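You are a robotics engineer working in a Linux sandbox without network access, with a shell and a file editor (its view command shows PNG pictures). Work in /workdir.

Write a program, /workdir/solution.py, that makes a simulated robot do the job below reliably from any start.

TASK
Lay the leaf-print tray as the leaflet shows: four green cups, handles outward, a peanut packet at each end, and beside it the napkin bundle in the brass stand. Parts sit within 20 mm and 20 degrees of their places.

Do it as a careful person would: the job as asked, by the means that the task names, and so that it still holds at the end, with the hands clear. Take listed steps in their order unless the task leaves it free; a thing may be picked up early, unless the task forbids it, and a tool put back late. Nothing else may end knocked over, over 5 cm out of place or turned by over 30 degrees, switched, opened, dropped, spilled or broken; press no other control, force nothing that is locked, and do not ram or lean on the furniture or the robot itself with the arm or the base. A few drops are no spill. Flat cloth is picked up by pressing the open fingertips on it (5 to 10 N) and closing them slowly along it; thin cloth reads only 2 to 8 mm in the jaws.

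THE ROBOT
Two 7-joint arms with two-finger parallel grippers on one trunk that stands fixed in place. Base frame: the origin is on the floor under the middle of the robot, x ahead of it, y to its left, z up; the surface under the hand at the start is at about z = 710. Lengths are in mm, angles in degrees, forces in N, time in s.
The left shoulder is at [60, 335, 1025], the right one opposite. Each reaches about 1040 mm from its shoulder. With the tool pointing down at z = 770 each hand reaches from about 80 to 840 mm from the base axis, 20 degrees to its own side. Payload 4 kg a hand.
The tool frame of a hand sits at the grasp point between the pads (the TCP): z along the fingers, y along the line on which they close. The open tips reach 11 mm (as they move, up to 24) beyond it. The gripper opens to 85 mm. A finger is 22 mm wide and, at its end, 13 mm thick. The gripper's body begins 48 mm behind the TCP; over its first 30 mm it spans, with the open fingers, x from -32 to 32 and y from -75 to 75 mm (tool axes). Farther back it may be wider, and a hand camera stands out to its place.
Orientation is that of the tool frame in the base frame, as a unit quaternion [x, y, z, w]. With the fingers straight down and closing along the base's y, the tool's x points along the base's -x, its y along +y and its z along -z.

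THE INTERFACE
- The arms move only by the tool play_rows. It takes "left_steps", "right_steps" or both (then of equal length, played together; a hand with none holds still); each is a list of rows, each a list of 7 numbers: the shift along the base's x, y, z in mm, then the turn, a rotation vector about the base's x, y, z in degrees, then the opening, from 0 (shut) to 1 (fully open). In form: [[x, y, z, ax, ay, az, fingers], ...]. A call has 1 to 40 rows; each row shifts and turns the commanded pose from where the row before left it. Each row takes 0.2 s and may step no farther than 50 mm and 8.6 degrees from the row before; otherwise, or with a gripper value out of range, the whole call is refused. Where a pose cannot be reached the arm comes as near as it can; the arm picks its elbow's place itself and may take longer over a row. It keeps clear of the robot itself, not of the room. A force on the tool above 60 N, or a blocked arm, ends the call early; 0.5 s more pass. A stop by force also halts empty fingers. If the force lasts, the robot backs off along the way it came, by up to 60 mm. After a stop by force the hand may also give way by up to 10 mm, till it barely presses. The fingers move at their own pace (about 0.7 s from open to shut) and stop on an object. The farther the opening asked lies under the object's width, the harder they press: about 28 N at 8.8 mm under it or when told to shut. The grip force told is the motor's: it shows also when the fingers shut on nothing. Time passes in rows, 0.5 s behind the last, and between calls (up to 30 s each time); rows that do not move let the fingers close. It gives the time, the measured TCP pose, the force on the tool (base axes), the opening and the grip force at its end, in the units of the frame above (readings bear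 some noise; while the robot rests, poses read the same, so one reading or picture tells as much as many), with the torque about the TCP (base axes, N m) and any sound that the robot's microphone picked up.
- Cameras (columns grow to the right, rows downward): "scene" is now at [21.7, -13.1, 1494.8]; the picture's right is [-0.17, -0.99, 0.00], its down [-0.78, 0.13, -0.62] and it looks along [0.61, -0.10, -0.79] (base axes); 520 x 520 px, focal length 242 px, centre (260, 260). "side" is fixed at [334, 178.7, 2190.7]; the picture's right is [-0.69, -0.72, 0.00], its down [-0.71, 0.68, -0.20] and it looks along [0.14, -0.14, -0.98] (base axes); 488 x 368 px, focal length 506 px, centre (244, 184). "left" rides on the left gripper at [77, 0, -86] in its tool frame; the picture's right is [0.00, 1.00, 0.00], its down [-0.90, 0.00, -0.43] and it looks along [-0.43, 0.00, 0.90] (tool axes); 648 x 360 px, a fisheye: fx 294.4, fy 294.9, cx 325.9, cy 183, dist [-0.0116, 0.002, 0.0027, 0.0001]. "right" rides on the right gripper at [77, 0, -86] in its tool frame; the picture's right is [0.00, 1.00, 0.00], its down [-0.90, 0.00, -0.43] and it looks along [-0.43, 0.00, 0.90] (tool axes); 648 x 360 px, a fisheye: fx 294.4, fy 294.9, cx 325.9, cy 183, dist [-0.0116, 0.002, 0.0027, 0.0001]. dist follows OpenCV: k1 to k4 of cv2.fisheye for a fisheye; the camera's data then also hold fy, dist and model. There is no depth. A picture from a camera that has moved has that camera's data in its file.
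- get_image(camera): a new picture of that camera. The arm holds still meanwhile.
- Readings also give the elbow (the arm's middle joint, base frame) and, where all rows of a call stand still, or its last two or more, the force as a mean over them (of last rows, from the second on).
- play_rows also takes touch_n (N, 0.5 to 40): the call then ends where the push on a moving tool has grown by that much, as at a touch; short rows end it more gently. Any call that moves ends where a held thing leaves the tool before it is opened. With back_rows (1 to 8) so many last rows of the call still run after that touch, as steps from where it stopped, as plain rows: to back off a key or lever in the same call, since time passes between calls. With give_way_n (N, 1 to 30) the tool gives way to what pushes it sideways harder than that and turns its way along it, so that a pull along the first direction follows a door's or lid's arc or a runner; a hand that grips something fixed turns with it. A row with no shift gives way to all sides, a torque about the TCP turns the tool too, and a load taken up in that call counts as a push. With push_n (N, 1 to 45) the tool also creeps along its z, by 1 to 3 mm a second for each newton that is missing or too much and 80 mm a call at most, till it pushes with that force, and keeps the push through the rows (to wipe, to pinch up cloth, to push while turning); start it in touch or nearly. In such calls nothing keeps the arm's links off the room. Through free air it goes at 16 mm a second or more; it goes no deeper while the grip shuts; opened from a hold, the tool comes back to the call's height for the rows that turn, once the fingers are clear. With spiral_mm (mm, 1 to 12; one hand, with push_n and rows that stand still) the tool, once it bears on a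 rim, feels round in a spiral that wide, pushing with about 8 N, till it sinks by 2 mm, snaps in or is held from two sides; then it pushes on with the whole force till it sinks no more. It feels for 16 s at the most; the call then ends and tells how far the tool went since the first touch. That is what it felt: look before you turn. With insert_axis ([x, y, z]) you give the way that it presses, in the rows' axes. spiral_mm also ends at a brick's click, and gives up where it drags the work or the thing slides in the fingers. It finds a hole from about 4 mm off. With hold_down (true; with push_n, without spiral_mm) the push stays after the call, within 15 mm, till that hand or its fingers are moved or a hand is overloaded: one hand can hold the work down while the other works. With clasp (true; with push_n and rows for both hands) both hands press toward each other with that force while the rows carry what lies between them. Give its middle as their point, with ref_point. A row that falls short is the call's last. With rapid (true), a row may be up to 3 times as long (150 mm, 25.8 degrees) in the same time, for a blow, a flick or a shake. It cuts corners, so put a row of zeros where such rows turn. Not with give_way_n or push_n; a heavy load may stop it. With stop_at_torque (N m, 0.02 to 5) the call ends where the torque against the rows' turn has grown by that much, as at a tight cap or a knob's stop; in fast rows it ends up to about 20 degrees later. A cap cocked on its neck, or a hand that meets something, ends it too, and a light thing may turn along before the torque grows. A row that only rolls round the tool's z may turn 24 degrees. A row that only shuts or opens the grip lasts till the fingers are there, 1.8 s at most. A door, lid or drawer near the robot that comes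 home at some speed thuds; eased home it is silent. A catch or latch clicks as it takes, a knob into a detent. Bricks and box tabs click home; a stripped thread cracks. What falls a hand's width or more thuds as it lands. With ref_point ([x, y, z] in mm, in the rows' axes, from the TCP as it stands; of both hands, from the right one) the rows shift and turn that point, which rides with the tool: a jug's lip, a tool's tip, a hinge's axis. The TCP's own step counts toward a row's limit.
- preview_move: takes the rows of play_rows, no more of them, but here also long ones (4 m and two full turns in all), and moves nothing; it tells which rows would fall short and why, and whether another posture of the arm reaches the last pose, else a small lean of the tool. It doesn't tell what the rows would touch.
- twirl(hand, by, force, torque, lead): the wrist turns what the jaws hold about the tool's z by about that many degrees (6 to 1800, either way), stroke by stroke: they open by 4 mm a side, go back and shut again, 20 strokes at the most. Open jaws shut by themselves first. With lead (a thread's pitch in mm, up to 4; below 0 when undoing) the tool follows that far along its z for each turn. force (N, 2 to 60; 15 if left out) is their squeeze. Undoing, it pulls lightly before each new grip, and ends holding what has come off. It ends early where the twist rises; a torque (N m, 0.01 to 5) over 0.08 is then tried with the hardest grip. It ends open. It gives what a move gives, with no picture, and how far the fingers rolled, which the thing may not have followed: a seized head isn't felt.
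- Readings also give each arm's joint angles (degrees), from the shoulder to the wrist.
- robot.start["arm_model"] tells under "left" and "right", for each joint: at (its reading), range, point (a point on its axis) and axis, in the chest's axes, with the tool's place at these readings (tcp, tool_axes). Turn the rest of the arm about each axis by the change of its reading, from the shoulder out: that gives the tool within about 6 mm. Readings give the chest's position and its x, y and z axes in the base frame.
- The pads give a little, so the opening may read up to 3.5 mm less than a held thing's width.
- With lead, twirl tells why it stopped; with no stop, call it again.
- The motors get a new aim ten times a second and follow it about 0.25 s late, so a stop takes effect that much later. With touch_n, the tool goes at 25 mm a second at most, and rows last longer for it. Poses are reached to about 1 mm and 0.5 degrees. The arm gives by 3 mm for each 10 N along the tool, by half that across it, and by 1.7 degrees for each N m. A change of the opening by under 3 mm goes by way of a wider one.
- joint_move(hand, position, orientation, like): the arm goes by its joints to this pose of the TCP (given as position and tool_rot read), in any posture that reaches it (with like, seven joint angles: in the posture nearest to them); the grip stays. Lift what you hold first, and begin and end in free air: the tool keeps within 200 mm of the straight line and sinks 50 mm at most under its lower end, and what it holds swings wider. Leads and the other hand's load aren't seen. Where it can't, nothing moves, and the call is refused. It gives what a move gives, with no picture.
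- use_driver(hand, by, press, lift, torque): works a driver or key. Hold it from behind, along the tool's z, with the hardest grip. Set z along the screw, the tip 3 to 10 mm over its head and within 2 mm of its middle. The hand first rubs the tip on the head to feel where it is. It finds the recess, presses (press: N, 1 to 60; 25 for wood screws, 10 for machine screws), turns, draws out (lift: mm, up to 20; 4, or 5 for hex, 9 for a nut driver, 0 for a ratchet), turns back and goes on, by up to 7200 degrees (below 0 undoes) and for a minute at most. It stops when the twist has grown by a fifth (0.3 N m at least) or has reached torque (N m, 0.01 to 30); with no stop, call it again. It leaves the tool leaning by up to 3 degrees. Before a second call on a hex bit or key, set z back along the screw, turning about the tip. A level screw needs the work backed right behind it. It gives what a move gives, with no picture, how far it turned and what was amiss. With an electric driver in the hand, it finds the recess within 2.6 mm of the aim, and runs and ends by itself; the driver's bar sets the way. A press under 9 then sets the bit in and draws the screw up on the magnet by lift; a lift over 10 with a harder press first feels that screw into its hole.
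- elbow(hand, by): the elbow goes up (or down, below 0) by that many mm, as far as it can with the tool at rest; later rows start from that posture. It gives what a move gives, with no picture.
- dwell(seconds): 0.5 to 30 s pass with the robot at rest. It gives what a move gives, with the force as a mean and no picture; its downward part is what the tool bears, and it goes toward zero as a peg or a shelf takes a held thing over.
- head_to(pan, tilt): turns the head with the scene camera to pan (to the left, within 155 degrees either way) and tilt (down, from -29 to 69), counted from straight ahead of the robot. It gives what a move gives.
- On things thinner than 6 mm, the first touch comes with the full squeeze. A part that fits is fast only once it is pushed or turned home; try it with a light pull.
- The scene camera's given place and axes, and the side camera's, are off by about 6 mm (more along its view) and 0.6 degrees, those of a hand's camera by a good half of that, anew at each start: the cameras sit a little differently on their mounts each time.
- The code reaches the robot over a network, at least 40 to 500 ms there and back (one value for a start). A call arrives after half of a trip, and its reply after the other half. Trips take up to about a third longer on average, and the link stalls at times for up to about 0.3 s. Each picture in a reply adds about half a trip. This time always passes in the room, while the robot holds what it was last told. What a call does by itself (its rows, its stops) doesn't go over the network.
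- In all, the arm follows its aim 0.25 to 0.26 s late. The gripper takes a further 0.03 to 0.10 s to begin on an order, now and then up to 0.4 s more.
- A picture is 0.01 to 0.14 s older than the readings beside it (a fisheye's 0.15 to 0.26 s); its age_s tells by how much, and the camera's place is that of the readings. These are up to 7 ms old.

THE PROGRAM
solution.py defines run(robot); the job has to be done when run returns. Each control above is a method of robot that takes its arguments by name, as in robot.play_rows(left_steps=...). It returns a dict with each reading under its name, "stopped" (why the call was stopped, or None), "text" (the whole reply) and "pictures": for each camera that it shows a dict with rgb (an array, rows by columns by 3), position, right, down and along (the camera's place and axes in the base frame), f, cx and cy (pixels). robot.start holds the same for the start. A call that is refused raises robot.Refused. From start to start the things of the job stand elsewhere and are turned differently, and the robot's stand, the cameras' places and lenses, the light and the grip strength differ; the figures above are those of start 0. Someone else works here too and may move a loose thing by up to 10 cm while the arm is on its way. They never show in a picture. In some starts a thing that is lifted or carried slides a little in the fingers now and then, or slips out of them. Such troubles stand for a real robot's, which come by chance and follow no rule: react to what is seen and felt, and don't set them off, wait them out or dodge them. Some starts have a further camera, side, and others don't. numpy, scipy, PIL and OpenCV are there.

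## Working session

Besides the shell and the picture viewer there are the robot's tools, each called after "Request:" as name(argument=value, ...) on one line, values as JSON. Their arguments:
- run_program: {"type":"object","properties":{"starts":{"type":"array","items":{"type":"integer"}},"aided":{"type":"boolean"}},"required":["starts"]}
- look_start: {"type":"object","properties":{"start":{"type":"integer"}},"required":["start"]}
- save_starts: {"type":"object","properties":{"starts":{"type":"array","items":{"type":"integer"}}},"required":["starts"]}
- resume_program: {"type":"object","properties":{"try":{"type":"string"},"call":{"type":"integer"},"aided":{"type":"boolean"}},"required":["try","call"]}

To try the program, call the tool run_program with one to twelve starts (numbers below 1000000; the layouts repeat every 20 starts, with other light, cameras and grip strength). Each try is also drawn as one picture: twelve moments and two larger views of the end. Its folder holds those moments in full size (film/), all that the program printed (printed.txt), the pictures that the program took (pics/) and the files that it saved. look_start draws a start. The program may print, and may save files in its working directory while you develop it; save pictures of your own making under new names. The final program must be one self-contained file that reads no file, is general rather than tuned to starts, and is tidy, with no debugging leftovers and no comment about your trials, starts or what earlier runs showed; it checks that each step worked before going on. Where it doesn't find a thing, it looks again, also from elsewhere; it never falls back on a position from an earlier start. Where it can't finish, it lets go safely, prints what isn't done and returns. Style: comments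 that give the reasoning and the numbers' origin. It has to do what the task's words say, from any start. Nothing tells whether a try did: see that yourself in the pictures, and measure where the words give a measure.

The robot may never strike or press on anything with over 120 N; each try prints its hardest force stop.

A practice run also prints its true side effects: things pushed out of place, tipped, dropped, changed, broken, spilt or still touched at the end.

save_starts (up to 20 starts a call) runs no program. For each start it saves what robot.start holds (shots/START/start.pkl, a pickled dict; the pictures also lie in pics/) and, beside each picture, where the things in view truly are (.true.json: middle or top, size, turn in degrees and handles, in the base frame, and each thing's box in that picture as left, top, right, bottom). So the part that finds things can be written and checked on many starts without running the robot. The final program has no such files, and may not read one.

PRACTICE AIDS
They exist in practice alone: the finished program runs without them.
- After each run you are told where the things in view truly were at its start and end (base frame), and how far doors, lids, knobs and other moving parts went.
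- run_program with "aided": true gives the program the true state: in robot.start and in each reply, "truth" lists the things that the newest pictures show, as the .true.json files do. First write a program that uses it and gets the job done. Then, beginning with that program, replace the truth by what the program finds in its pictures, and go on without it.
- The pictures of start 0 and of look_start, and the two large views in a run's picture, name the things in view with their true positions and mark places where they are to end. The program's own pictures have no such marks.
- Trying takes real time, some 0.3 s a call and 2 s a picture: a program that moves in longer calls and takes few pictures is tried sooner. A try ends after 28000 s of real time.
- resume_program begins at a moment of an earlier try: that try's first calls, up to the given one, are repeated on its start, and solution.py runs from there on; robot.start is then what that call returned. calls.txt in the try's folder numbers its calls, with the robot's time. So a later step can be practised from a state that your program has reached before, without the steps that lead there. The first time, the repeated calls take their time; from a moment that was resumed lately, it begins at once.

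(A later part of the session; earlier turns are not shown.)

```bash
cd /workdir; wc -l src/*.py; cat src/a_head.py; cat src/e_plan.py
```

```text
  100 src/a_head.py
  170 src/b_shapes.py
  393 src/c_vision.py
  143 src/d_arms.py
  421 src/e_plan.py
  507 src/f_job.py
 1734 total
"""Lays the leaf-print tray as its leaflet shows: cups, stand, napkin bundle, packets.

The hand cameras find the things by fitting the outlines of small shape models to their pictures.
A planner picks a grasp that is in reach and clear of the neighbours both where a part is and where
it is to go; if there is none, the part is first set down on the board, turned as needed. After each
move the program looks again and goes on from what it sees.

Lengths are in mm, angles in degrees. A pose is a 4 x 4 matrix in the base frame.
"""
import contextlib
import functools
import itertools
import math

import cv2
import numpy as np
from scipy.optimize import least_squares
from scipy.spatial.transform import Rotation

# ----------------------------------------------------------------------------------------------
# Poses
# ----------------------------------------------------------------------------------------------

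X, Y, Z = np.eye(3)


def unit(v):
    return v / (np.linalg.norm(v, axis=-1, keepdims=True) + 1e-9)


def ramp(x, zero, one):
    """Rises from 0 at `zero` to 1 at `one`."""
    return np.clip((x - zero) / (one - zero), 0, 1)


def wrap(angle):
    return (angle + 180) % 360 - 180


def turn(rotation_vector):
    return Rotation.from_rotvec(rotation_vector, degrees=True).as_matrix()


def turn_between(a, b):
    """The rotation vector, in base axes, that turns pose a into pose b."""
    return Rotation.from_matrix(b[:3, :3] @ a[:3, :3].T).as_rotvec(degrees=True)


def pose(position=(0, 0, 0), rotation=np.eye(3)):
    T = np.eye(4)
    T[:3, :3], T[:3, 3] = rotation, position
    return T


def shifted(T, by):
    return pose(by) @ T


def apply(T, points):
    return np.asarray(points, float) @ T[:3, :3].T + T[:3, 3]


def local(T, points):
    """Base points in the frame of pose T."""
    return (points - T[:3, 3]) @ T[:3, :3]


def upright(T):
    return pose(T[:3, 3], turn(yaw_of(T) * Z))


def between(a, b, share):
    return pose(a[:3, 3] + share * (b[:3, 3] - a[:3, 3]), turn(share * turn_between(a, b)) @ a[:3, :3])


def yaw_of(T):
    return math.degrees(math.atan2(T[1, 0] - T[0, 1], T[0, 0] + T[1, 1]))


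def tilt_of(T):
    return math.degrees(math.acos(np.clip(T[2, 2], -1, 1)))


def fallen(T):
    return tilt_of(T) > 45


def gap(a, b):
    """How far apart two poses are: distance and angle."""
    return np.linalg.norm(a[:3, 3] - b[:3, 3]), np.linalg.norm(turn_between(a, b))


def grid(xs, ys, zs):
    return np.array(list(itertools.product(xs, ys, zs)), float)


def circle(radius, z):
    a = np.radians(np.arange(0, 360, 10))
    return np.c_[radius * np.cos(a), radius * np.sin(a), np.full(len(a), z)]


# ----------------------------------------------------------------------------------------------
# Planning
# ----------------------------------------------------------------------------------------------

SAFE_Z = TABLE_Z + 215   # a joint move may sink 50 mm; from here it stays well over the bundle
LEAST_ROOM = 2           # round the hand; a close look places a part about this well
SLIDE = 22               # a part that slides down by 15 mm and turns 7 degrees hangs so much lower
# The stand waits so close beside the bundle that a hand round both its plates would hit the bundle.
# It is taken by one plate, with a 13 mm finger in the middle of its 19 mm slot.
GRIP_WIDTH = {'cup': 58, 'packet': 54, 'stand': 2.5, 'bundle': 15}
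# How far the fingers may be open round each part, the narrowest first.
OPENINGS = {'cup': range(68, 83, 2), 'packet': range(64, 79, 2), 'stand': [9], 'bundle': range(25, 40, 2)}


@functools.cache
def grasps(kind):
    """The tool poses, in a part's own frame, that can hold it, and a cost for each.

    Steep, deep and central grasps cost least; the others are there for far places, which the hand
    reaches only when it leans, and for narrow ones.
    """
    width, pitches = GRIP_WIDTH[kind], (-15, 0, 12, 24, 33, 42, 50, 58)
    # Each contact: a point between the pads, how far the fingertips pass it, and the cost of that.
    if kind == 'cup':
        contacts = [((0, 0, 59), depth, cost) for depth, cost in ((24, 0), (16, 0.3))]
        pitches += (68, 77)   # for one that lies on its side
    elif kind == 'packet':
        contacts = [((x, 0, z), None, (x / 36) ** 2 / 2 + cost) for x in range(-48, 49, 12)
                    for z, cost in ((2.5, 0), (5.5, 1))]
    elif kind == 'stand':
        contacts = [((x, y, 3 + 65 * math.sqrt(1 - (x / 66) ** 2)), depth, (x / 30) ** 2 + cost)
                    for x in (-24, -12, 0, 12, 24) for y in (-10.75, 10.75)
                    for depth, cost in ((28, 0), (21, 0.4))]
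    else:
        contacts = [((x, 0, 105), 28, (x / 30) ** 2) for x in (-30, -15, 0, 15)]
    tools, costs = [], []
    for bearing, pitch, (point, depth, cost) in itertools.product(
            range(0, 360, 15 if kind == 'cup' else 180), pitches, contacts):
        axes = pointing(bearing, pitch)
        if depth is None:   # on a flat packet the point is the pads' lowest corner
            tcp = point + 11 * np.sign(pitch) * axes[:, 0] - tip_reach(width) * axes[:, 2]
        else:
            tcp = point + (depth - tip_reach(width)) * axes[:, 2]
        tools.append(pose(tcp, axes))
        costs.append(cost + (pitch / 60) ** 2 / 2)
    # A lying cup can also be taken by its two ends, to lay it down where it is easier to stand up.
    for bearing, roll in itertools.product(range(0, 360, 15) if kind == 'cup' else (), (90, -90)):
        axes = pointing(bearing, 90) @ turn(roll * Z)
        tools.append(pose(31.5 * Z + (2 - tip_reach(63)) * axes[:, 2], axes))
        costs.append(1)
    tools, costs = np.array(tools), np.array(costs)
    own = Thing(kind, pose()).distance(carried(tools, hand_points(OPENINGS[kind][0], kind != 'stand'))).min(1)
    return tools[own > 2], costs[own > 2]


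def is_shallow(grasp):
    """Whether a grasp is the higher of the two that a packet has at each point."""
    return apply(grasp, finger_blocks(GRIP_WIDTH['packet'])[0])[:, 2].min() > 4


@functools.cache
def presses(kind):
    """The tool poses, in a part's own frame, with the shut fingertips on its top, and a cost for each."""
    top, tools, costs = SOLIDS[kind][0][1][2] * Z, [], []
    for bearing, pitch in itertools.product(range(0, 360, 45), (0, 15, 30, 45)):
        axes = pointing(bearing, pitch)
        tools.append(pose(top + 11 * np.sign(pitch) * axes[:, 0] - tip_reach(0) * axes[:, 2], axes))
        costs.append((pitch / 60) ** 2)
    return np.array(tools), np.array(costs)


def carried(poses, points):
    """The same points at each of several poses."""
    return points @ np.swapaxes(poses[:, :3, :3], 1, 2) + poses[:, None, :3, 3]


def at_height(tools, z):
    tools = tools.copy()
    tools[..., 2, 3] = z
    return tools


def sampled(way):
    """Poses along a way, about 15 mm or degrees apart."""
    return np.array([between(a, b, share) for a, b in zip(way, way[1:])
                     for share in np.linspace(0, 1, 2 + int(max(gap(a, b)) / 15))])


class Scene:
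    """What is known of the table."""

    def __init__(self):
        self.tray = self.board = None
        self.parts = []

    @property
    def things(self):
        return [thing for thing in (self.tray, self.board, *self.parts) if thing]

    def of_kind(self, kind):
        return [part for part in self.parts if part.kind == kind]

    @contextlib.contextmanager
    def without(self, part):
        """Leaves a part out of the scene for a while."""
        self.parts.remove(part)
        try:
            yield
        finally:
            self.parts.append(part)

    def in_stand(self, bundle):
        """Whether the bundle stands in the stand's slot, down on its base and near its middle."""
        offsets = [local(stand.T, bundle.T[:3, 3]) - 3 * Z for stand in self.of_kind('stand')]
        return tilt_of(bundle.T) < 12 and any((abs(offset) < (12, 7, 7)).all() for offset in offsets)

    def on_rim(self, part):
        """Whether some of a part is over the slope along the tray's rim."""
        outside = off_tray(self.tray, part.corners)
        return outside.min() < 0 and outside.max() > -RIM

    def ground(self, points):
        """The height of the table, the board or the tray under each point."""
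        board = plan_distance(local(self.board.T, points), (95, 265), 0)
        tray = off_tray(self.tray, points)
        return TABLE_Z + np.maximum(BOARD_TOP * ramp(board, 3, 1),
                                    (1 + TRAY_FLOOR + 14 * ramp(tray, -RIM, 0) ** 1.5) * ramp(tray, 4, 2))

    def room(self, points, without, ground=4):
        """The least distance of each row of points from all things but those in `without`.

        Heights are known better than places, so height over the ground counts `ground` times.
        """
        least = np.full(points.shape[:-1], 99.0)
        low = points[..., 2] < TABLE_Z + 50
        if ground:
            least[low] = ground * (points[low][:, 2] - self.ground(points[low]))
        for thing in self.things:
            near = points[..., 2] < TABLE_Z + 30 + max(high[2] for _, high, _ in SOLIDS[thing.kind])
            if thing.kind != 'tray':
                near &= abs(points[..., 0] - thing.T[0, 3]) < 140
                near &= abs(points[..., 1] - thing.T[1, 3]) < 140
            if thing not in without:
                least[near] = np.minimum(least[near], thing.distance(points[near]))
        return least.min(-1)

    def hand_room(self, part, tools, opening=None):
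        """The room round a hand at each of several poses: open, and shut on the part."""
        points = np.r_[hand_points(opening or OPENINGS[part.kind][0]), *finger_blocks(GRIP_WIDTH[part.kind])]
        return self.room(carried(tools, points), [part])

    def resting(self, kind, T):
        """Pose T, moved up or down till the part rests on the ground."""
        points = apply(T, part_points(kind))
        return shifted(T, Z * (self.ground(points) - points[:, 2]).max())

    def free_spots(self, part):
        """The roomiest places on the board to set a part down."""
        # They keep 50 mm from the board's edge and 70 mm from each other.
        spots = apply(self.board.T, grid(range(-45, 46, 15), range(-210, 211, 15), (BOARD_TOP,)))
        room = self.room(spots[:, None] + 10 * Z, [part], ground=0)
        worth = np.minimum(room, 95) - 0.05 * np.linalg.norm(spots - part.T[:3, 3], axis=1)
        while worth.max() > 25:
            spot = spots[worth.argmax()]
            yield spot
            worth[np.linalg.norm(spots - spot, axis=1) < 70] = 0


class Move:
    """One pick and place, or one slide: which hand takes the part how, and where it leaves it."""

    def __init__(self, part, start, goal, hand, grasp, posture, cost):
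        self.part, self.start, self.goal, self.hand = part, start, goal, hand
        self.grasp, self.posture, self.cost = grasp, posture, cost
        self.slides = False
        self.trail = []   # the tool's poses so far with the part in the air


def cheapest(moves):
    return min(filter(None, moves), key=lambda move: move.cost, default=None)


class Planner:
    """Finds moves. The hand comes and goes straight up and down, so only its lowest poses can be tight."""

    def __init__(self, scene, hand_costs):
        self.scene, self.hand_costs = scene, hand_costs
        self.failed = []   # moves that did not work out
        self.last_resort = False

    def tightness(self, part, T, wanted=True):
        """A cost for each grasp of a part at pose T, infinite if the hand has too little room."""
        tools = T @ grasps(part.kind)[0]
        # The hand leans by 66 degrees at most, but by 80 to stand up a part that has fallen over.
        wanted = wanted & (tools[:, 2, 2] < (-0.17 if fallen(part.T) else -0.4))
        room = np.full(len(tools), -99.0)
        room[wanted] = self.scene.hand_room(part, tools[wanted])
        # As a last resort the hand may brush a neighbour; it goes down by touch anyway.
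        enough = room > (-1 if self.last_resort else LEAST_ROOM)
        # Room over 12 mm costs nothing; the least allowed costs as much as a strained arm.
        return np.where(enough, 3 * (np.maximum(12 - room, 0) / 10) ** 2, np.inf)

    def is_free(self, part, T, margin):
        """Whether a part would have room at pose T. The stand and the bundle belong together."""
        without = [part] + (self.scene.of_kind('stand') if part.kind == 'bundle' else [])
        return self.scene.room(apply(T, part_points(part.kind)), without, ground=0) > margin

    def move(self, part, start, goal, costs, holds=grasps):
        """The best move from start to goal, given what each hold costs at the two ends."""
        tools, own_costs = holds(part.kind)
        indices = np.flatnonzero(np.isfinite(costs))
        # Near a half turn, a slightly corrected start would send the hand round the other way.
        if not len(indices) or gap(start, goal)[1] > 170:
            return None
        way = [start] + [shifted(between(start, goal, s), 90 * Z) for s in np.linspace(0, 1, 7)] + [goal]
        paths = np.array(way) @ tools[indices, None]
        paths = np.concatenate([at_height(paths[:, :1], SAFE_Z), paths, at_height(paths[:, -1:], SAFE_Z)], 1)
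        moves = []
        for hand, hand_cost in self.hand_costs.items():
            total, posture = strain(hand, paths)
            total += hand_cost + (costs + own_costs)[indices]
            for old in self.failed:   # a grasp that has failed here gives way to any decent other one
                if old.hand == hand and old.part.kind == part.kind and gap(old.start, start)[0] < 15:
                    unlike = np.linalg.norm(tools[indices, :3, :3] - old.grasp[:3, :3], axis=(1, 2))
                    total += 2 * (unlike < 0.1)
            best = total.argmin()
            if np.isfinite(total[best]):
                moves.append(Move(part, start, goal, hand, tools[indices[best]], posture[best], total[best]))
        return cheapest(moves)

    def plan(self, parts, goals):
        """The first move of the best way to bring one of the parts to one of the goals (pose, cost)."""
        plans = []
        for part in parts:
            pick = self.tightness(part, part.T)
            ends = [(T, cost + self.tightness(part, T)) for T, cost in goals if self.is_free(part, T, 3)]
            plans.append((part, pick, ends))
        best = cheapest(self.move(part, part.T, T, pick + end)
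                        for part, pick, ends in plans for T, end in ends)
        # A second grasp costs as much as a rather tight or strained direct move.
        if not best or best.cost > 4.5:
            best = cheapest([best] + [self.regrasp(*plan) for plan in plans])
        return best

    def stops(self, part):
        """For each free spot, the poses in which a part could be set down there."""
        if part.kind == 'bundle':   # it stands safely only between its rails
            yield [self.scene.board.T @ pose((0, 15, BOARD_TOP), turn(yaw * Z)) for yaw in (0, 180)]
            return
        for spot in itertools.islice(self.scene.free_spots(part), 4):
            poses = (pose(spot, turn(yaw * Z)) for yaw in range(0, 360, 20))
            yield [T for T in poses if self.is_free(part, T, 15)]

    def regrasp(self, part, pick, ends):
        """The best move to a stop on the board from which the part can go on to a goal."""
        ends = sorted(ends, key=lambda end: np.min(end[1]))[:4]
        wanted = np.isfinite([pick] + [end for _, end in ends]).any(0)
        best = None
        for poses in self.stops(part) if ends else ():
            for stop in poses:
                there = self.tightness(part, stop, wanted)
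                first = self.move(part, part.T, stop, pick + there)
                second = first and cheapest(self.move(part, stop, T, there + end) for T, end in ends)
                if second:
                    first.cost += second.cost + 2
                    best = cheapest([best, first])
            if best and best.cost < 5:
                break
        return best

    def nearest_move(self, part, poses):
        """The best move that takes a part to any one of some poses."""
        pick = self.tightness(part, part.T)
        return cheapest(self.move(part, part.T, T, pick + self.tightness(part, T, np.isfinite(pick)))
                        for T in poses)

    def aside(self, part):
        """The best move that takes a part out of the way."""
        stops = itertools.chain(*self.stops(part))
        return self.nearest_move(part, [T for T in stops if gap(T, part.T)[0] > 70])   # a cup's width away

    def stand_up(self, cup):
        """The best move that stands a lying cup on the board, or else lays it there so that it can be."""
        standing = list(itertools.chain(*self.stops(cup)))
        move = self.nearest_move(cup, standing)
        if move:
            return move
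        # Lying on its wall and its handle, the cup's axis is 86 degrees off upright and the handle
        # 34 degrees below level. With the axis across the arm, a roll of the wrist stands it up.
        turns = [turn(yaw * Z) @ turn(86 * X) @ turn(roll * Z)
                 for yaw in (-60, -30, 0, 180, 210, 240) for roll in (-34, 214)]
        lying = [self.scene.resting('cup', pose(spot, rotation) @ pose(-MIDDLE['cup']))
                 for spot in itertools.islice(self.scene.free_spots(cup), 3) for rotation in turns]
        moves = filter(None, (self.nearest_move(cup, [T]) for T in lying if self.is_free(cup, T, 15)))
        for move in sorted(moves, key=lambda move: move.cost):
            with self.scene.without(cup):
                if self.nearest_move(Thing('cup', move.goal), standing):
                    return move
        return None

    def pick_at(self, part, T):
        """The best way to take hold of a part if it were at pose T."""
        return self.move(part, T, T, self.tightness(part, T))

    def should_slide(self, packet):
        """Whether a packet is better slid to another spot before it is grasped.

        The pads have to get under its seams, 9.5 mm up. Beside the 8 mm board one of them cannot,
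        and where the packet leans sideways off the board's edge the lower one barely does.
        """
        failed = [old.slides for old in self.failed if gap(old.start, packet.T)[0] < 15]
        # Higher than the tray's rim it lies on another part, which the push could upset.
        if failed.count(True) > 1 or packet.middle[2] > TABLE_Z + 28:
            return False
        if failed.count(False) > 1:
            return True
        if off_tray(self.scene.tray, packet.middle) < 0:   # pressed on, the tray creeps by up to 15 mm
            return self.last_resort and not self.pick_at(packet, packet.T)
        return abs(packet.T[2, 1]) > math.sin(math.radians(6)) or not self.pick_at(packet, packet.T)

    def slide(self, packet):
        """The best move that slides a packet to where it is easy to grasp."""
        scene, tools, moves = self.scene, presses('packet')[0], []
        lengths = (15, 30, 45) if off_tray(scene.tray, packet.middle) < 0 else (30, 50, 80, 120)
        for length, bearing in itertools.product(lengths, range(0, 360, 30)):
            goal = shifted(packet.T, turn(bearing * Z) @ X * length)
            end = scene.resting('packet', upright(goal))
            way = sampled([packet.T, end])
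            # It goes to level ground, not uphill, and not toward the table's edge close behind the board.
            if (np.ptp(scene.ground(apply(end, part_points('packet')))) < 2 and end[2, 3] < goal[2, 3] + 2
                    and local(scene.board.T, end[:3, 3])[0] > -70 and self.is_free(packet, end, 3)
                    and all(self.is_free(packet, T, 0) for T in way[1:])):
                room = np.min([scene.room(carried(T @ tools, hand_points(0)), [packet]) for T in way], 0)
                move = self.move(packet, packet.T, goal, np.where(room > 5, 0, np.inf), presses)
                then = move and self.pick_at(packet, end)
                if then:
                    move.slides, move.cost = True, move.cost + then.cost + length / 50
                    moves.append(move)
        return cheapest(moves)

    def routes(self, move):
        """Ways for a part, seen from above: straight, or along the lane between the board and the tray.

        The lane is entered squarely, or aslant where its far end is out of reach.
        """
        yield [move.start, move.goal]
        tray = upright(self.scene.tray.T)
        start, goal = local(tray, np.array([move.start[:3, 3], move.goal[:3, 3]]))
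        # The tray ends at -98 and the board begins near -190.
        for slant, x in itertools.product((0, 0.5), (-170, -155, -185, -140)):
            points = np.array([start, (x, *(start + slant * (goal - start))[1:]), (x, *goal[1:]), goal])
            gone = np.r_[0, np.cumsum(np.linalg.norm(np.diff(points, axis=0), axis=1))]
            yield [pose(apply(tray, point), between(move.start, move.goal, share)[:3, :3])
                   for point, share in zip(points, gone / gone[-1])]

    def way_over_things(self, part, route):
        """For how many mm a route leads a part's middle over other things or within a finger of them."""
        points = at_height(sampled(route), TABLE_Z + 25)[:, :3, 3]
        over = self.scene.room(points[1:, None], [part], ground=0) < 13
        return over @ np.linalg.norm(np.diff(points, axis=0), axis=1)

    def carry(self, move):
        """The tool's way from over the start to over the goal.

        A part may slip out, so it goes as low as it can, and round things rather than over them:
        a millimetre of way over something counts as much as one of height. It may also slide down
        in the fingers, and must then still pass with 8 mm to spare.
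        """
        hand, load = hand_points(GRIP_WIDTH[move.part.kind]), local(move.grasp, part_points(move.part.kind))
        ways = []
        for route in self.routes(move):
            over = self.way_over_things(move.part, route)
            ways += [(height + over, at_height(np.array(route), TABLE_Z + height) @ move.grasp)
                     for height in range(45, 176, 10)]
        best, most = None, -np.inf
        for _, way in sorted(ways, key=lambda option: option[0]):
            tools = sampled(way)
            # The straight way is known to be in reach.
            if len(way) == 2 or np.isfinite(strain(move.hand, tools[None])[0][0]):
                points = [carried(tools, np.r_[hand, load]), carried(tools, load) - SLIDE * Z]
                room = self.scene.room(np.concatenate(points, 1), [move.part]).min()
                if room > most:
                    best, most = list(way), room
            if most > 8:
                break
        return best


# The places (x, y, turn), measured on the leaflet's picture from above, in the tray's frame: x across
# the tray, away from the robot, and y along it, to the left. The steps come in the leaflet's order,
# the far cups first so that the hand need not reach over the near ones.
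STEPS = [('cup', [(39, 39, 0), (39, -39, 0)]),
         ('cup', [(-39, 39, 180), (-39, -39, 180)]),
         ('stand', [(0, -264, 0)]),
         ('bundle', [(0, -264, 0)]),
         ('packet', [(0, 112, 0), (0, -112, 0)])]


def place_pose(scene, kind, place):
    x, y, yaw = place
    return scene.resting(kind, upright(scene.tray.T) @ pose((x, y, 0), turn(yaw * Z)))


def goals_for(scene, kind, place):
    """The poses (pose, cost) in which a part may be let go at a place."""
    if kind == 'bundle':
        stand = scene.of_kind('stand')[0]
        return [(upright(stand.T) @ pose(3 * Z, turn(yaw * Z)), 0) for yaw in (0, 180)]
    # Cups and packets go 3 and 2 mm farther out than drawn, which leaves the fingers room between them.
    spread = {'cup': (3, 0, 0), 'packet': (0, 2, 0), 'stand': (0, 0, 0)}[kind]
    T = place_pose(scene, kind, place + np.sign(place) * spread)
    if kind == 'stand':
        return [(T @ pose(rotation=turn(yaw * Z)), 0) for yaw in (0, 180)]
    if kind == 'packet':
        # The hand's outer links stand out over the cups. Tipping the packet a little away from
        # them lifts the links clear; let go, it settles by a few millimetres.
        poses = [shifted(scene.resting(kind, T @ pose(rotation=turn(-np.sign(place[1]) * tip * X))), lift * Z)
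                 for tip, lift in ((0, 0), (8, 2), (15, 3), (15, 7), (21, 5), (21, 10))]
        return [(goal, (goal[2, 3] - T[2, 3]) / 10) for goal in poses]
    return [(T, 0)]
```

```bash
cd /workdir; cat src/f_job.py
```

```text
# ----------------------------------------------------------------------------------------------
# The job
# ----------------------------------------------------------------------------------------------

PARTS = {'bundle': 1, 'cup': 4, 'stand': 1, 'packet': 2}   # the tallest first: they hide the others
MOST_MOVES = 36            # eight parts, a second grasp for every other one, and all that three times
HOVER_Z = TABLE_Z + 150    # at this height the open fingers are over everything

# Looks at the table, in the tray's frame: the point looked at, the camera's offset from it and the
# hand's bearing. The first four differ widely in bearing, which the calibration needs; the others
# cover the strip between the tray and the robot.
TRAY_LOOKS = [((0, 20), (-40, 20, 370), 15), ((0, -180), (-120, -60, 370), 10),
              ((0, 0), (-150, -60, 350), 80), ((-30, 0), (-140, 0, 350), -55)]
BOARD_LOOKS = [((-290, 240), (-60, -30, 400), 15), ((-300, 30), (-60, -40, 400), 10),
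               ((-300, -170), (-60, 0, 400), 0)]
# Where something is missing, the same is seen from other sides and the area is widened.
OTHER_LOOKS = [((-280, 330), (-20, 20, 380), 45), ((-330, 100), (40, 0, 380), 50),
               ((-330, -250), (40, 0, 380), -30), ((-100, -300), (-60, -60, 380), -10),
               ((0, 60), (-40, 0, 370), 30)]


class Setback(Exception):
    """Something is not as expected. The program then looks again and goes on from what it sees."""


def viewpoint(hand, point, offset, bearing):
    """A tool pose in reach from which the camera, about at point + offset, looks at the point."""
    tools, costs = [], []
    for shift in grid(range(-120, 121, 40), (-80, 0, 80), (-30, 0, 30)):
        for change in range(-45, 46, 15):
            ahead = -(offset + shift) @ turn((bearing + change) * Z)
            # The point goes 10 degrees above the picture's middle, away from the fingers.
            pitch = math.degrees(math.atan2(ahead[0], -ahead[2])) + CAMERA_LEAN - 10
            axes = pointing(bearing + change, pitch)
            tools.append(pose(point + offset + shift - axes @ CAMERA, axes))
            costs.append(np.linalg.norm(shift) / 60 + abs(change) / 20)
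    tools = np.array(tools)
    return tools[np.argmin(costs + strain(hand, tools[:, None])[0] + 99 * (tools[:, 2, 3] < SAFE_Z + 30))]


def hovering(tool):
    return at_height(tool, max(HOVER_Z, tool[2, 3] + 60))


def updated(known, seen):
    """The pose to go on with. Pictures err by up to 2.5 mm; the hand sets parts down more exactly."""
    return known if max(gap(known, seen)) < 3 else seen


def miss(kind, T, place):
    """How far a pose is from a place, in mm or degrees, whichever is more."""
    yaw = wrap(yaw_of(T) - yaw_of(place))
    if kind != 'cup':   # the other parts are the same either way round
        yaw = wrap(2 * yaw) / 2
    return max(np.linalg.norm(apply(T, MIDDLE[kind]) - apply(place, MIDDLE[kind])), abs(yaw), tilt_of(T))


class Job:
    def __init__(self, robot):
        self.robot, self.arms, self.scene = robot, Arms(robot), Scene()
        # The left hand costs extra, as its camera must first be calibrated and the right one parked.
        self.planner = Planner(self.scene, {'right': 0, 'left': 1})
        self.white, self.mount_error = {}, {}   # for each hand's camera
        self.moves_made = []                    # the kind of part in each
        self.stubborn = set()                   # the kinds that have proved hard to place

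    # -- Getting about ---------------------------------------------------------------------------

    def rise(self, hand):
        tool = self.arms.tool(hand)
        if tool[2, 3] < SAFE_Z - 10:
            self.arms.go(hand, at_height(tool, SAFE_Z))

    def park(self, hand):
        """Takes a hand high up on its own side. Returns whether it is there."""
        rest = pose((380, 520 * SIDES[hand], 1020), pointing(0, 10))
        self.rise(hand)
        return gap(self.arms.tool(hand), rest)[0] < 20 or self.swing(hand, rest)

    def swing(self, hand, target, posture=None):
        """A joint move; where the arm finds no way, it goes by way of an easy pose high before it."""
        if self.arms.swing(hand, target, posture):
            return True
        return (self.arms.swing(hand, pose((560, 250 * SIDES[hand], 1020), pointing(0, 15)))
                and self.arms.swing(hand, target, posture))

    def travel(self, hand, target, posture=None):
        """Takes an empty hand to a pose above everything, with the other hand out of its way."""
        self.park('left' if hand == 'right' else 'right')
        self.rise(hand)
        return self.swing(hand, target, posture)

    # -- Looking ---------------------------------------------------------------------------------

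    def picture(self, hand):
        picture = self.robot.get_image(camera=hand)['pictures'][hand]
        if hand not in self.white:
            self.white[hand] = white_of(picture['rgb'])
        return View(picture, self.white[hand], self.mount_error.get(hand, np.zeros(6)),
                    self.arms.tool(hand), self.arms.width(hand))

    def look(self, hand, frame, looks):
        views = []
        for point, offset, bearing in looks:
            point, offset = apply(frame, (*point, 0)), frame[:3, :3] @ offset
            self.travel(hand, viewpoint(hand, point, offset, bearing + yaw_of(frame)))
            self.arms.set_fingers(hand, FULL_OPENING)   # the arm also settles meanwhile
            views.append(self.picture(hand))
        return views

    def find_tray(self):
        """Looks over the table for the tray: straight ahead, then to either side.

        The table beside the placemat can match its outline too, but is not green. The leaves cover
        0.6 of the tray's floor, and glare may hide half of them.
        """
        for y in (-100, 150, -350):
            views = self.look('right', pose((750, y, TABLE_Z)), [((0, 0), (-170, -30, 440), 10)])
            for guess in itertools.islice(guesses('tray', views, (750, y)), 3):
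                tray = refine(guess, views, ())
                floor = plan_points(tray.T[:2, 3], (70, 140), 5, TABLE_Z + TRAY_FLOOR)
                if tray.quality > SEEN and plan_of(views, ['green'], floor)['green'].mean() > 0.3:
                    return tray
            self.white.clear()   # the placemat may not have been in that picture
        return None

    def look_at_tray(self, hand):
        """Takes the looks at the tray. The first time, they also calibrate that hand's camera."""
        if hand in self.mount_error:
            return self.look(hand, upright(self.scene.tray.T), TRAY_LOOKS[:2])
        side = -SIDES[hand]
        views = self.look(hand, upright(self.scene.tray.T),
                          [((x, y * side), (dx, dy * side, dz), bearing * side)
                           for (x, y), (dx, dy, dz), bearing in TRAY_LOOKS])
        error = calibrate(views, self.scene.tray)
        if error is not None:
            self.mount_error[hand] = error
        return views

    def search(self, kind, count, views, others):
        """The things of one kind in a set of views: first where they were, then by their colours."""
        def tries():
            centre = apply(self.scene.tray.T, (-170, 0, 0))[:2]
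            yield from (thing for thing in self.scene.things if thing.kind == kind and not fallen(thing.T))
            yield from itertools.islice(guesses(kind, views, centre), 2 * count + 2)
            if kind == 'cup' and len(found) < count:
                yield from itertools.islice(lying_cups(views, centre, others + found), 3)
            for raised in (20, 40, 60):   # a packet that slips out may land on the rails or the cups
                if kind == 'packet' and len(found) < count:
                    yield from itertools.islice(guesses(kind, views, centre, raised), count + 1)

        found = []
        for guess in tries():
            # Others move a thing by 100 mm at most, so what looks like the tray farther off is not it.
            if kind == 'tray' and (found or self.moves_made) and gap(guess.T, self.scene.tray.T)[0] > 130:
                continue
            # A cup that stands half off the board leans by 9 degrees or more, as does a part on the rim.
            may_lean = (kind == 'cup' and off_tray(self.scene.tray, guess.middle) > 0
                        or self.scene.on_rim(guess))
            thing, least = refine(guess, views, others, may_lean), SEEN
            if guess in self.scene.parts and gap(thing.T, guess.T)[0] < 6:   # within two looks' errors
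                thing.handle_known, least = guess.handle_known, STILL_SEEN
                thing.T = updated(guess.T, thing.T)
            # Two things cannot be in the same place; the better match stays.
            rivals = [other for other in found if other.distance(thing.middle) < 8 or kind in FLAT]
            if thing.quality > max([least] + [rival.quality + 0.03 for rival in rivals]):
                found = [other for other in found if other not in rivals] + [thing]
            if sum(thing.quality > SEEN + 0.05 for thing in found) >= count:
                break
        return sorted(found, key=lambda thing: -thing.quality)[:count]

    def recognise(self, views):
        """Finds the parts, the tray and the board in a set of views. Returns whether all are there."""
        scene, parts, complete = self.scene, [], True
        for kind, count in PARTS.items():
            parts += self.search(kind, count, views, parts)
        for kind in FLAT:
            found = self.search(kind, 1, views, parts)
            if found:
                setattr(scene, kind, found[0])
            complete &= bool(found)
        scene.parts = parts
        for part in parts if scene.board else ():
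            if part.kind == 'cup':
                find_handle(part, views, parts)
                complete &= part.handle_known
            # On level ground a part's height is known better than it is seen.
            resting = scene.resting(part.kind, part.T)
            level = part.kind != 'bundle' and tilt_of(part.T) < 1 and not scene.on_rim(part)
            if level and gap(resting, part.T)[0] < 4:
                part.T = resting
        return complete and len(parts) == sum(PARTS.values())

    def survey(self, thorough):
        """Looks at the whole table anew, and from more sides if told to or if something is missing."""
        tray = upright(self.scene.tray.T)
        views = self.look_at_tray('right') + self.look('right', tray, BOARD_LOOKS)
        looks = list(OTHER_LOOKS) if not self.recognise(views) or thorough else []
        for part in self.scene.parts:
            if fallen(part.T):   # a lying cup's two ends look alike from above
                looks += [(local(tray, part.middle)[:2], turn(bearing * Z) @ (-240, 0, 360), bearing)
                          for bearing in (-70, 0, 70)]
        if looks:
            self.recognise(views + self.look('right', tray, looks))

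    def check_surroundings(self, view, place, part):
        """Makes sure that the things within the hand's sweep round a place are where they were.

        One is judged only if about half of its outline can show in the view.
        """
        for thing in self.scene.things:
            near = np.linalg.norm(thing.middle[:2] - place[:2, 3]) < 170 and thing is not part
            if near and match(thing, view, view.clear_for(thing, self.scene.parts))[0] > 0.45:
                seen = fit(thing, [view], self.scene.parts, (2, 2, 0.2, 0.2, 0.2, 2), 4)
                if seen.quality < SEEN / 2 or gap(seen.T, thing.T)[0] > 7:
                    raise Setback(f'the {thing.kind} is not where it was')

    def locate(self, part, view, doubt):
        """Corrects where a resting part is, from a close view."""
        seen = fit(part, [view], self.scene.parts, (doubt, doubt, 0.2, 0.3, 0.3, doubt), 2 * doubt)
        if seen.quality < STILL_SEEN:
            raise Setback(f'the {part.kind} is not where it should be')
        part.T = updated(part.T, seen.T)
        if part.kind == 'cup':
            find_handle(part, [view], self.scene.parts)

    # -- Handling --------------------------------------------------------------------------------

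    def roomy_opening(self, part, tool, openings):
        """The widest of the openings that costs the hand no room that it needs."""
        rooms = [self.scene.hand_room(part, tool[None], opening)[0] for opening in openings]
        return max(opening for opening, room in zip(openings, rooms) if room > min(rooms[0] - 0.5, 8))

    def holds(self, move):
        # The pads give by up to 3.5 mm, and a cup's or packet's width varies as much along it.
        return self.arms.holding and abs(self.arms.width(move.hand) - GRIP_WIDTH[move.part.kind]) < 7

    def check_grip(self, move):
        if not self.holds(move):
            move.part.handle_known = False
            raise Setback(f'no hold of the {move.part.kind}')

    def descend(self, hand, target, into_slot, near_enough):
        """Feels its way down to a pose. Returns that pose, or None if something is in the way.

        What goes into the stand's slot has only 2 to 3 mm a side. If it comes down on a plate
        instead, it is tried again a little to either side.
        """
        arms = self.arms
        for aside in (0, 2.5, -2.5, 5, -5) if into_slot else (0,):
            aim = target @ pose(aside * Y)
            if aside:
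                lifted = shifted(arms.tool(hand), 5 * Z)
                arms.go(hand, lifted, at_height(aim, lifted[2, 3]), step=5)
            stopped = arms.feel(hand, aim, 3, 4)   # 3 N is light, yet clear of the force reading's noise
            if not stopped or 'left the tool' in stopped or gap(arms.tool(hand), aim)[0] < near_enough:
                return aim
        return None

    def approach(self, move, way):
        """Takes the hand over the part for a close look. Returns the pose in which to take hold of it."""
        arms, hand, part = self.arms, move.hand, move.part
        tool = move.start @ move.grasp
        if not (self.travel(hand, at_height(tool, SAFE_Z), move.posture)
                and arms.can_follow(hand, [tool, *way, move.goal @ move.grasp])):
            raise Setback('the arm cannot follow the plan')
        arms.opening[hand] = FULL_OPENING
        arms.go(hand, hovering(tool))
        view = self.picture(hand)
        self.locate(part, view, 3)
        self.check_surroundings(view, part.T, part)
        if max(gap(part.T, move.start)) > 9:   # the plan may not hold for more than that
            raise Setback(f'the {part.kind} has moved')
        move.start = part.T
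        return move.start @ move.grasp

    def slide(self, move):
        """Draws a part along under the shut fingertips, whose pads cling better than the table does."""
        arms, hand, part = self.arms, move.hand, move.part
        tool = self.approach(move, [])
        arms.set_fingers(hand, 0)
        arms.go(hand, shifted(tool, 30 * Z))
        early = arms.feel(hand, shifted(tool, 7 * Z), 3, 4)   # then slowly, as in setting down
        if early or not arms.feel(hand, shifted(tool, -8 * Z), 2.5, 1.2):
            raise Setback(f'the {part.kind} is not as high as it looked')
        arms.play(hand, rows_between(tool, move.goal @ move.grasp, 0, 3), push_n=4)
        arms.go(hand, hovering(arms.tool(hand)), step=12)
        arms.set_fingers(hand, FULL_OPENING)
        part.T = self.scene.resting(part.kind, upright(move.goal))
        self.locate(part, self.picture(hand), 8)

    def pick(self, move):
        arms, hand, part = self.arms, move.hand, move.part
        tool = self.approach(move, self.planner.carry(move))
        # The fingers slide down along the part's sides, also where it leans.
        up = unit(Z - tool[2, 1] * tool[:3, 1])
        arms.opening[hand] = self.roomy_opening(part, tool, OPENINGS[part.kind])
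        arms.go(hand, shifted(tool, 45 * up))
        if self.descend(hand, tool, part.kind == 'stand', 3) is None:
            raise Setback(f'the hand met something on its way to the {part.kind}')
        # A packet's shallow grasp is meant for uneven ground; the fingers go 3 mm deeper if they can.
        if part.kind == 'packet' and is_shallow(move.grasp) and not arms.readings['stopped']:
            if arms.feel(hand, shifted(tool, -3 * up), 2.5, 1):
                arms.go(hand, shifted(arms.tool(hand), up))
        # The fingers press hardest from 9 mm under a part's width.
        arms.set_fingers(hand, GRIP_WIDTH[part.kind] - 14)
        arms.holding = True
        self.check_grip(move)

    def move_load(self, move, target, step):
        stopped = self.arms.go(move.hand, target, step=step)
        self.check_grip(move)
        if stopped or max(gap(self.arms.tool(move.hand), target)) > 5:
            raise Setback(f'the {move.part.kind} was stopped on its way')
        move.trail.append(target)
        move.part.T = target @ np.linalg.inv(move.grasp)

    def carry(self, move):
        """Lifts the part and takes it over its goal.

        From there the part hides the goal, so the hand halts 90 mm short of it for a look.
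        """
        *way, over = self.planner.carry(move)
        self.move_load(move, way[0], 15)
        for target in way[1:] + [between(over, way[-1], 90 / max(gap(over, way[-1])[0], 90))]:
            self.move_load(move, target, 30)
        view = self.picture(move.hand)
        self.check_surroundings(view, move.goal, move.part)
        for stand in self.scene.of_kind('stand'):
            if move.part.kind == 'bundle' and gap(stand.T, move.goal)[0] < 10:
                self.locate(stand, view, 3)
                move.goal = min((T for T, _ in goals_for(self.scene, 'bundle', None)),
                                key=lambda T: gap(T, move.goal)[1])
        self.move_load(move, at_height(move.goal @ move.grasp, over[2, 3]), 20)

    def lower(self, move):
        """Lowers the part onto its goal by touch. Returns whether it got there.

        It may have slid in the fingers and so land early. But if the bundle stops 26 mm over the
        board, that may be the top of a rail.
        """
        arms, hand, kind = self.arms, move.hand, move.part.kind
        in_rails = kind == 'bundle' and self.scene.board.distance(move.goal[:3, 3] + 5 * Z) < 0
        early = SLIDE if in_rails else SLIDE + 10
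        near = self.descend(hand, shifted(move.goal @ move.grasp, 7 * Z), kind == 'bundle', early - 7)
        if near is not None and not arms.readings['stopped']:
            # The last stretch goes at 6 mm/s: the arm stops 0.25 s late and gives 3 mm for each 10 N.
            tipped = kind == 'packet' and tilt_of(move.goal) > 5
            arms.feel(hand, shifted(near, (-7 if tipped else -15) * Z), 2.5, 1.2)
        return near is not None

    def let_go(self, move):
        arms, hand, part = self.arms, move.hand, move.part
        stays = part.kind == 'bundle' or fallen(move.goal)
        part.T = move.goal if stays else self.scene.resting(part.kind, upright(move.goal))
        arms.set_fingers(hand, self.roomy_opening(part, arms.tool(hand), OPENINGS[part.kind][:4]))
        arms.holding = False
        arms.go(hand, hovering(arms.tool(hand)), step=12)
        arms.set_fingers(hand, FULL_OPENING)

    def set_down(self, move):
        part = move.part
        landed = self.lower(move)
        self.check_grip(move)
        if not landed:
            raise Setback(f'the {part.kind} met something above its place')
        self.let_go(move)
        self.locate(part, self.picture(move.hand), 5)

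    def give_up(self, move):
        """Frees the hand. A part that is still held goes back the way it came and is set down there."""
        arms, hand = self.arms, move.hand
        if self.holds(move):
            if move.trail:
                arms.go(hand, at_height(arms.tool(hand), move.trail[0][2, 3]), *move.trail[::-1], step=20)
            move.goal = move.start
            self.lower(move)
            self.let_go(move)
        elif arms.opening[hand] < GRIP_WIDTH[move.part.kind]:
            # Wide open, the fingers could hit a neighbour.
            arms.set_fingers(hand, arms.width(hand) + 7)
        arms.holding = False

    def make(self, move):
        try:
            if move.hand not in self.mount_error:
                self.look_at_tray(move.hand)
            for action in [self.slide] if move.slides else [self.pick, self.carry, self.set_down]:
                action(move)
        except Exception:
            self.planner.failed.append(move)
            self.give_up(move)
            raise

    # -- The whole -------------------------------------------------------------------------------

    def open_steps(self):
        """The steps that are not done, and the parts that are not in place.

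        Each step comes as its kind, its empty places and the parts that may be moved for it: those
        that are not in the places of this step or an earlier one.
        20 mm and 20 degrees are allowed, and the looks at part and tray together err by up to 5. A
        part that is off by more than 12 is set right; where that proves hard, 15 will do.
        """
        steps, loose = [], list(self.scene.parts)
        for kind, places in STEPS:
            tolerance, empty = 15 if kind in self.stubborn else 12, []
            for place in places:
                T = place_pose(self.scene, kind, place)
                there = [part for part in loose if part.kind == kind and (
                    self.scene.in_stand(part) if kind == 'bundle' else miss(kind, part.T, T) < tolerance)]
                if there:
                    loose.remove(there[0])
                else:
                    empty.append(place)
            if empty:
                steps.append((kind, empty, list(loose)))
        return steps, loose

    def move_for(self, step, loose):
        """A move that takes a step further: with one of its parts, or with one that is in the way."""
        (kind, places, movable), scene, planner = step, self.scene, self.planner
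        parts = [part for part in loose if part.kind == kind]
        if not parts or kind == 'bundle' and not scene.of_kind('stand'):
            return None
        for bundle in scene.of_kind('bundle'):
            if kind == 'stand' and scene.in_stand(bundle):
                return planner.aside(bundle)
        # The right hand does most, so a left place is best filled before the one to its right.
        goals = [(T, cost + 1.5 * (kind == 'cup' and place != places[0])) for place in places
                 for T, cost in goals_for(scene, kind, place)]

        def attempt():
            lying = [part for part in parts if kind == 'cup' and fallen(part.T)]
            stuck = [part for part in parts if kind == 'packet' and planner.should_slide(part)]
            return (cheapest(map(planner.stand_up, lying)) or cheapest(map(planner.slide, stuck))
                    or planner.plan([part for part in parts if not fallen(part.T)], goals))

        move = attempt()
        for other in movable:
            spots = [part.middle for part in parts if part is not other] + [T[:3, 3] for T, _ in goals]
            if not move and other.distance(np.array(spots)).min() < 90:
                with scene.without(other):
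                    in_the_way = attempt()
                if in_the_way and in_the_way.part is not other:
                    move = planner.aside(other)
        return move

    def next_move(self, steps, loose):
        for step in steps:
            for last_resort in (False, True):
                self.planner.last_resort = last_resort
                move = self.move_for(step, loose)
                if move:
                    return move
        return None

    def do_step(self, skipping):
        """Places the parts of the first kind that is not done; if `skipping`, of the first that can be."""
        steps, loose = self.open_steps()
        kind = steps[0][0]
        while steps and steps[0][0] == kind and len(self.moves_made) < MOST_MOVES:
            move = self.next_move(steps if skipping else steps[:1], loose)
            if not move or self.moves_made.count(kind) > 2 * PARTS[kind]:
                self.stubborn.add(kind)
            if not move:
                return
            self.moves_made.append(move.part.kind)
            self.make(move)
            steps, loose = self.open_steps()

    def lay_tray(self):
        """Goes through the steps. A look over the whole table checks each, and follows any setback."""
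        self.scene.tray = self.find_tray()
        idle = 0   # rounds in a row in which no move was found
        while self.scene.tray and idle < 3:
            self.survey(thorough=idle > 0)
            if self.scene.board and not self.open_steps()[0] or len(self.moves_made) >= MOST_MOVES:
                return
            moves_before = len(self.moves_made)
            try:
                if self.scene.board:
                    self.do_step(skipping=idle > 0)
            except (Setback, self.robot.Refused) as setback:
                print('Looking again:', setback)
            idle = idle + 1 if len(self.moves_made) == moves_before else 0

    def undone(self):
        """What is left to do, in words."""
        if not self.scene.tray or not self.scene.board:
            return [f'everything, as the {"board" if self.scene.tray else "tray"} was not found']
        missing = [kind for kind, places, _ in self.open_steps()[0] for _ in places]
        return [f'{missing.count(kind)} of {PARTS[kind]} {kind}(s) not in place'
                for kind in dict.fromkeys(missing)]


def run(robot):
    job = Job(robot)
    try:
        job.lay_tray()
    except Exception as error:   # a part that was in the hand has been set down by now
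        print('Stopped by an error:', repr(error))
    for hand in SIDES:
        job.park(hand)
    undone = job.undone()
    print('Not done: ' + '; '.join(undone) if undone else 'The tray is laid.')
```

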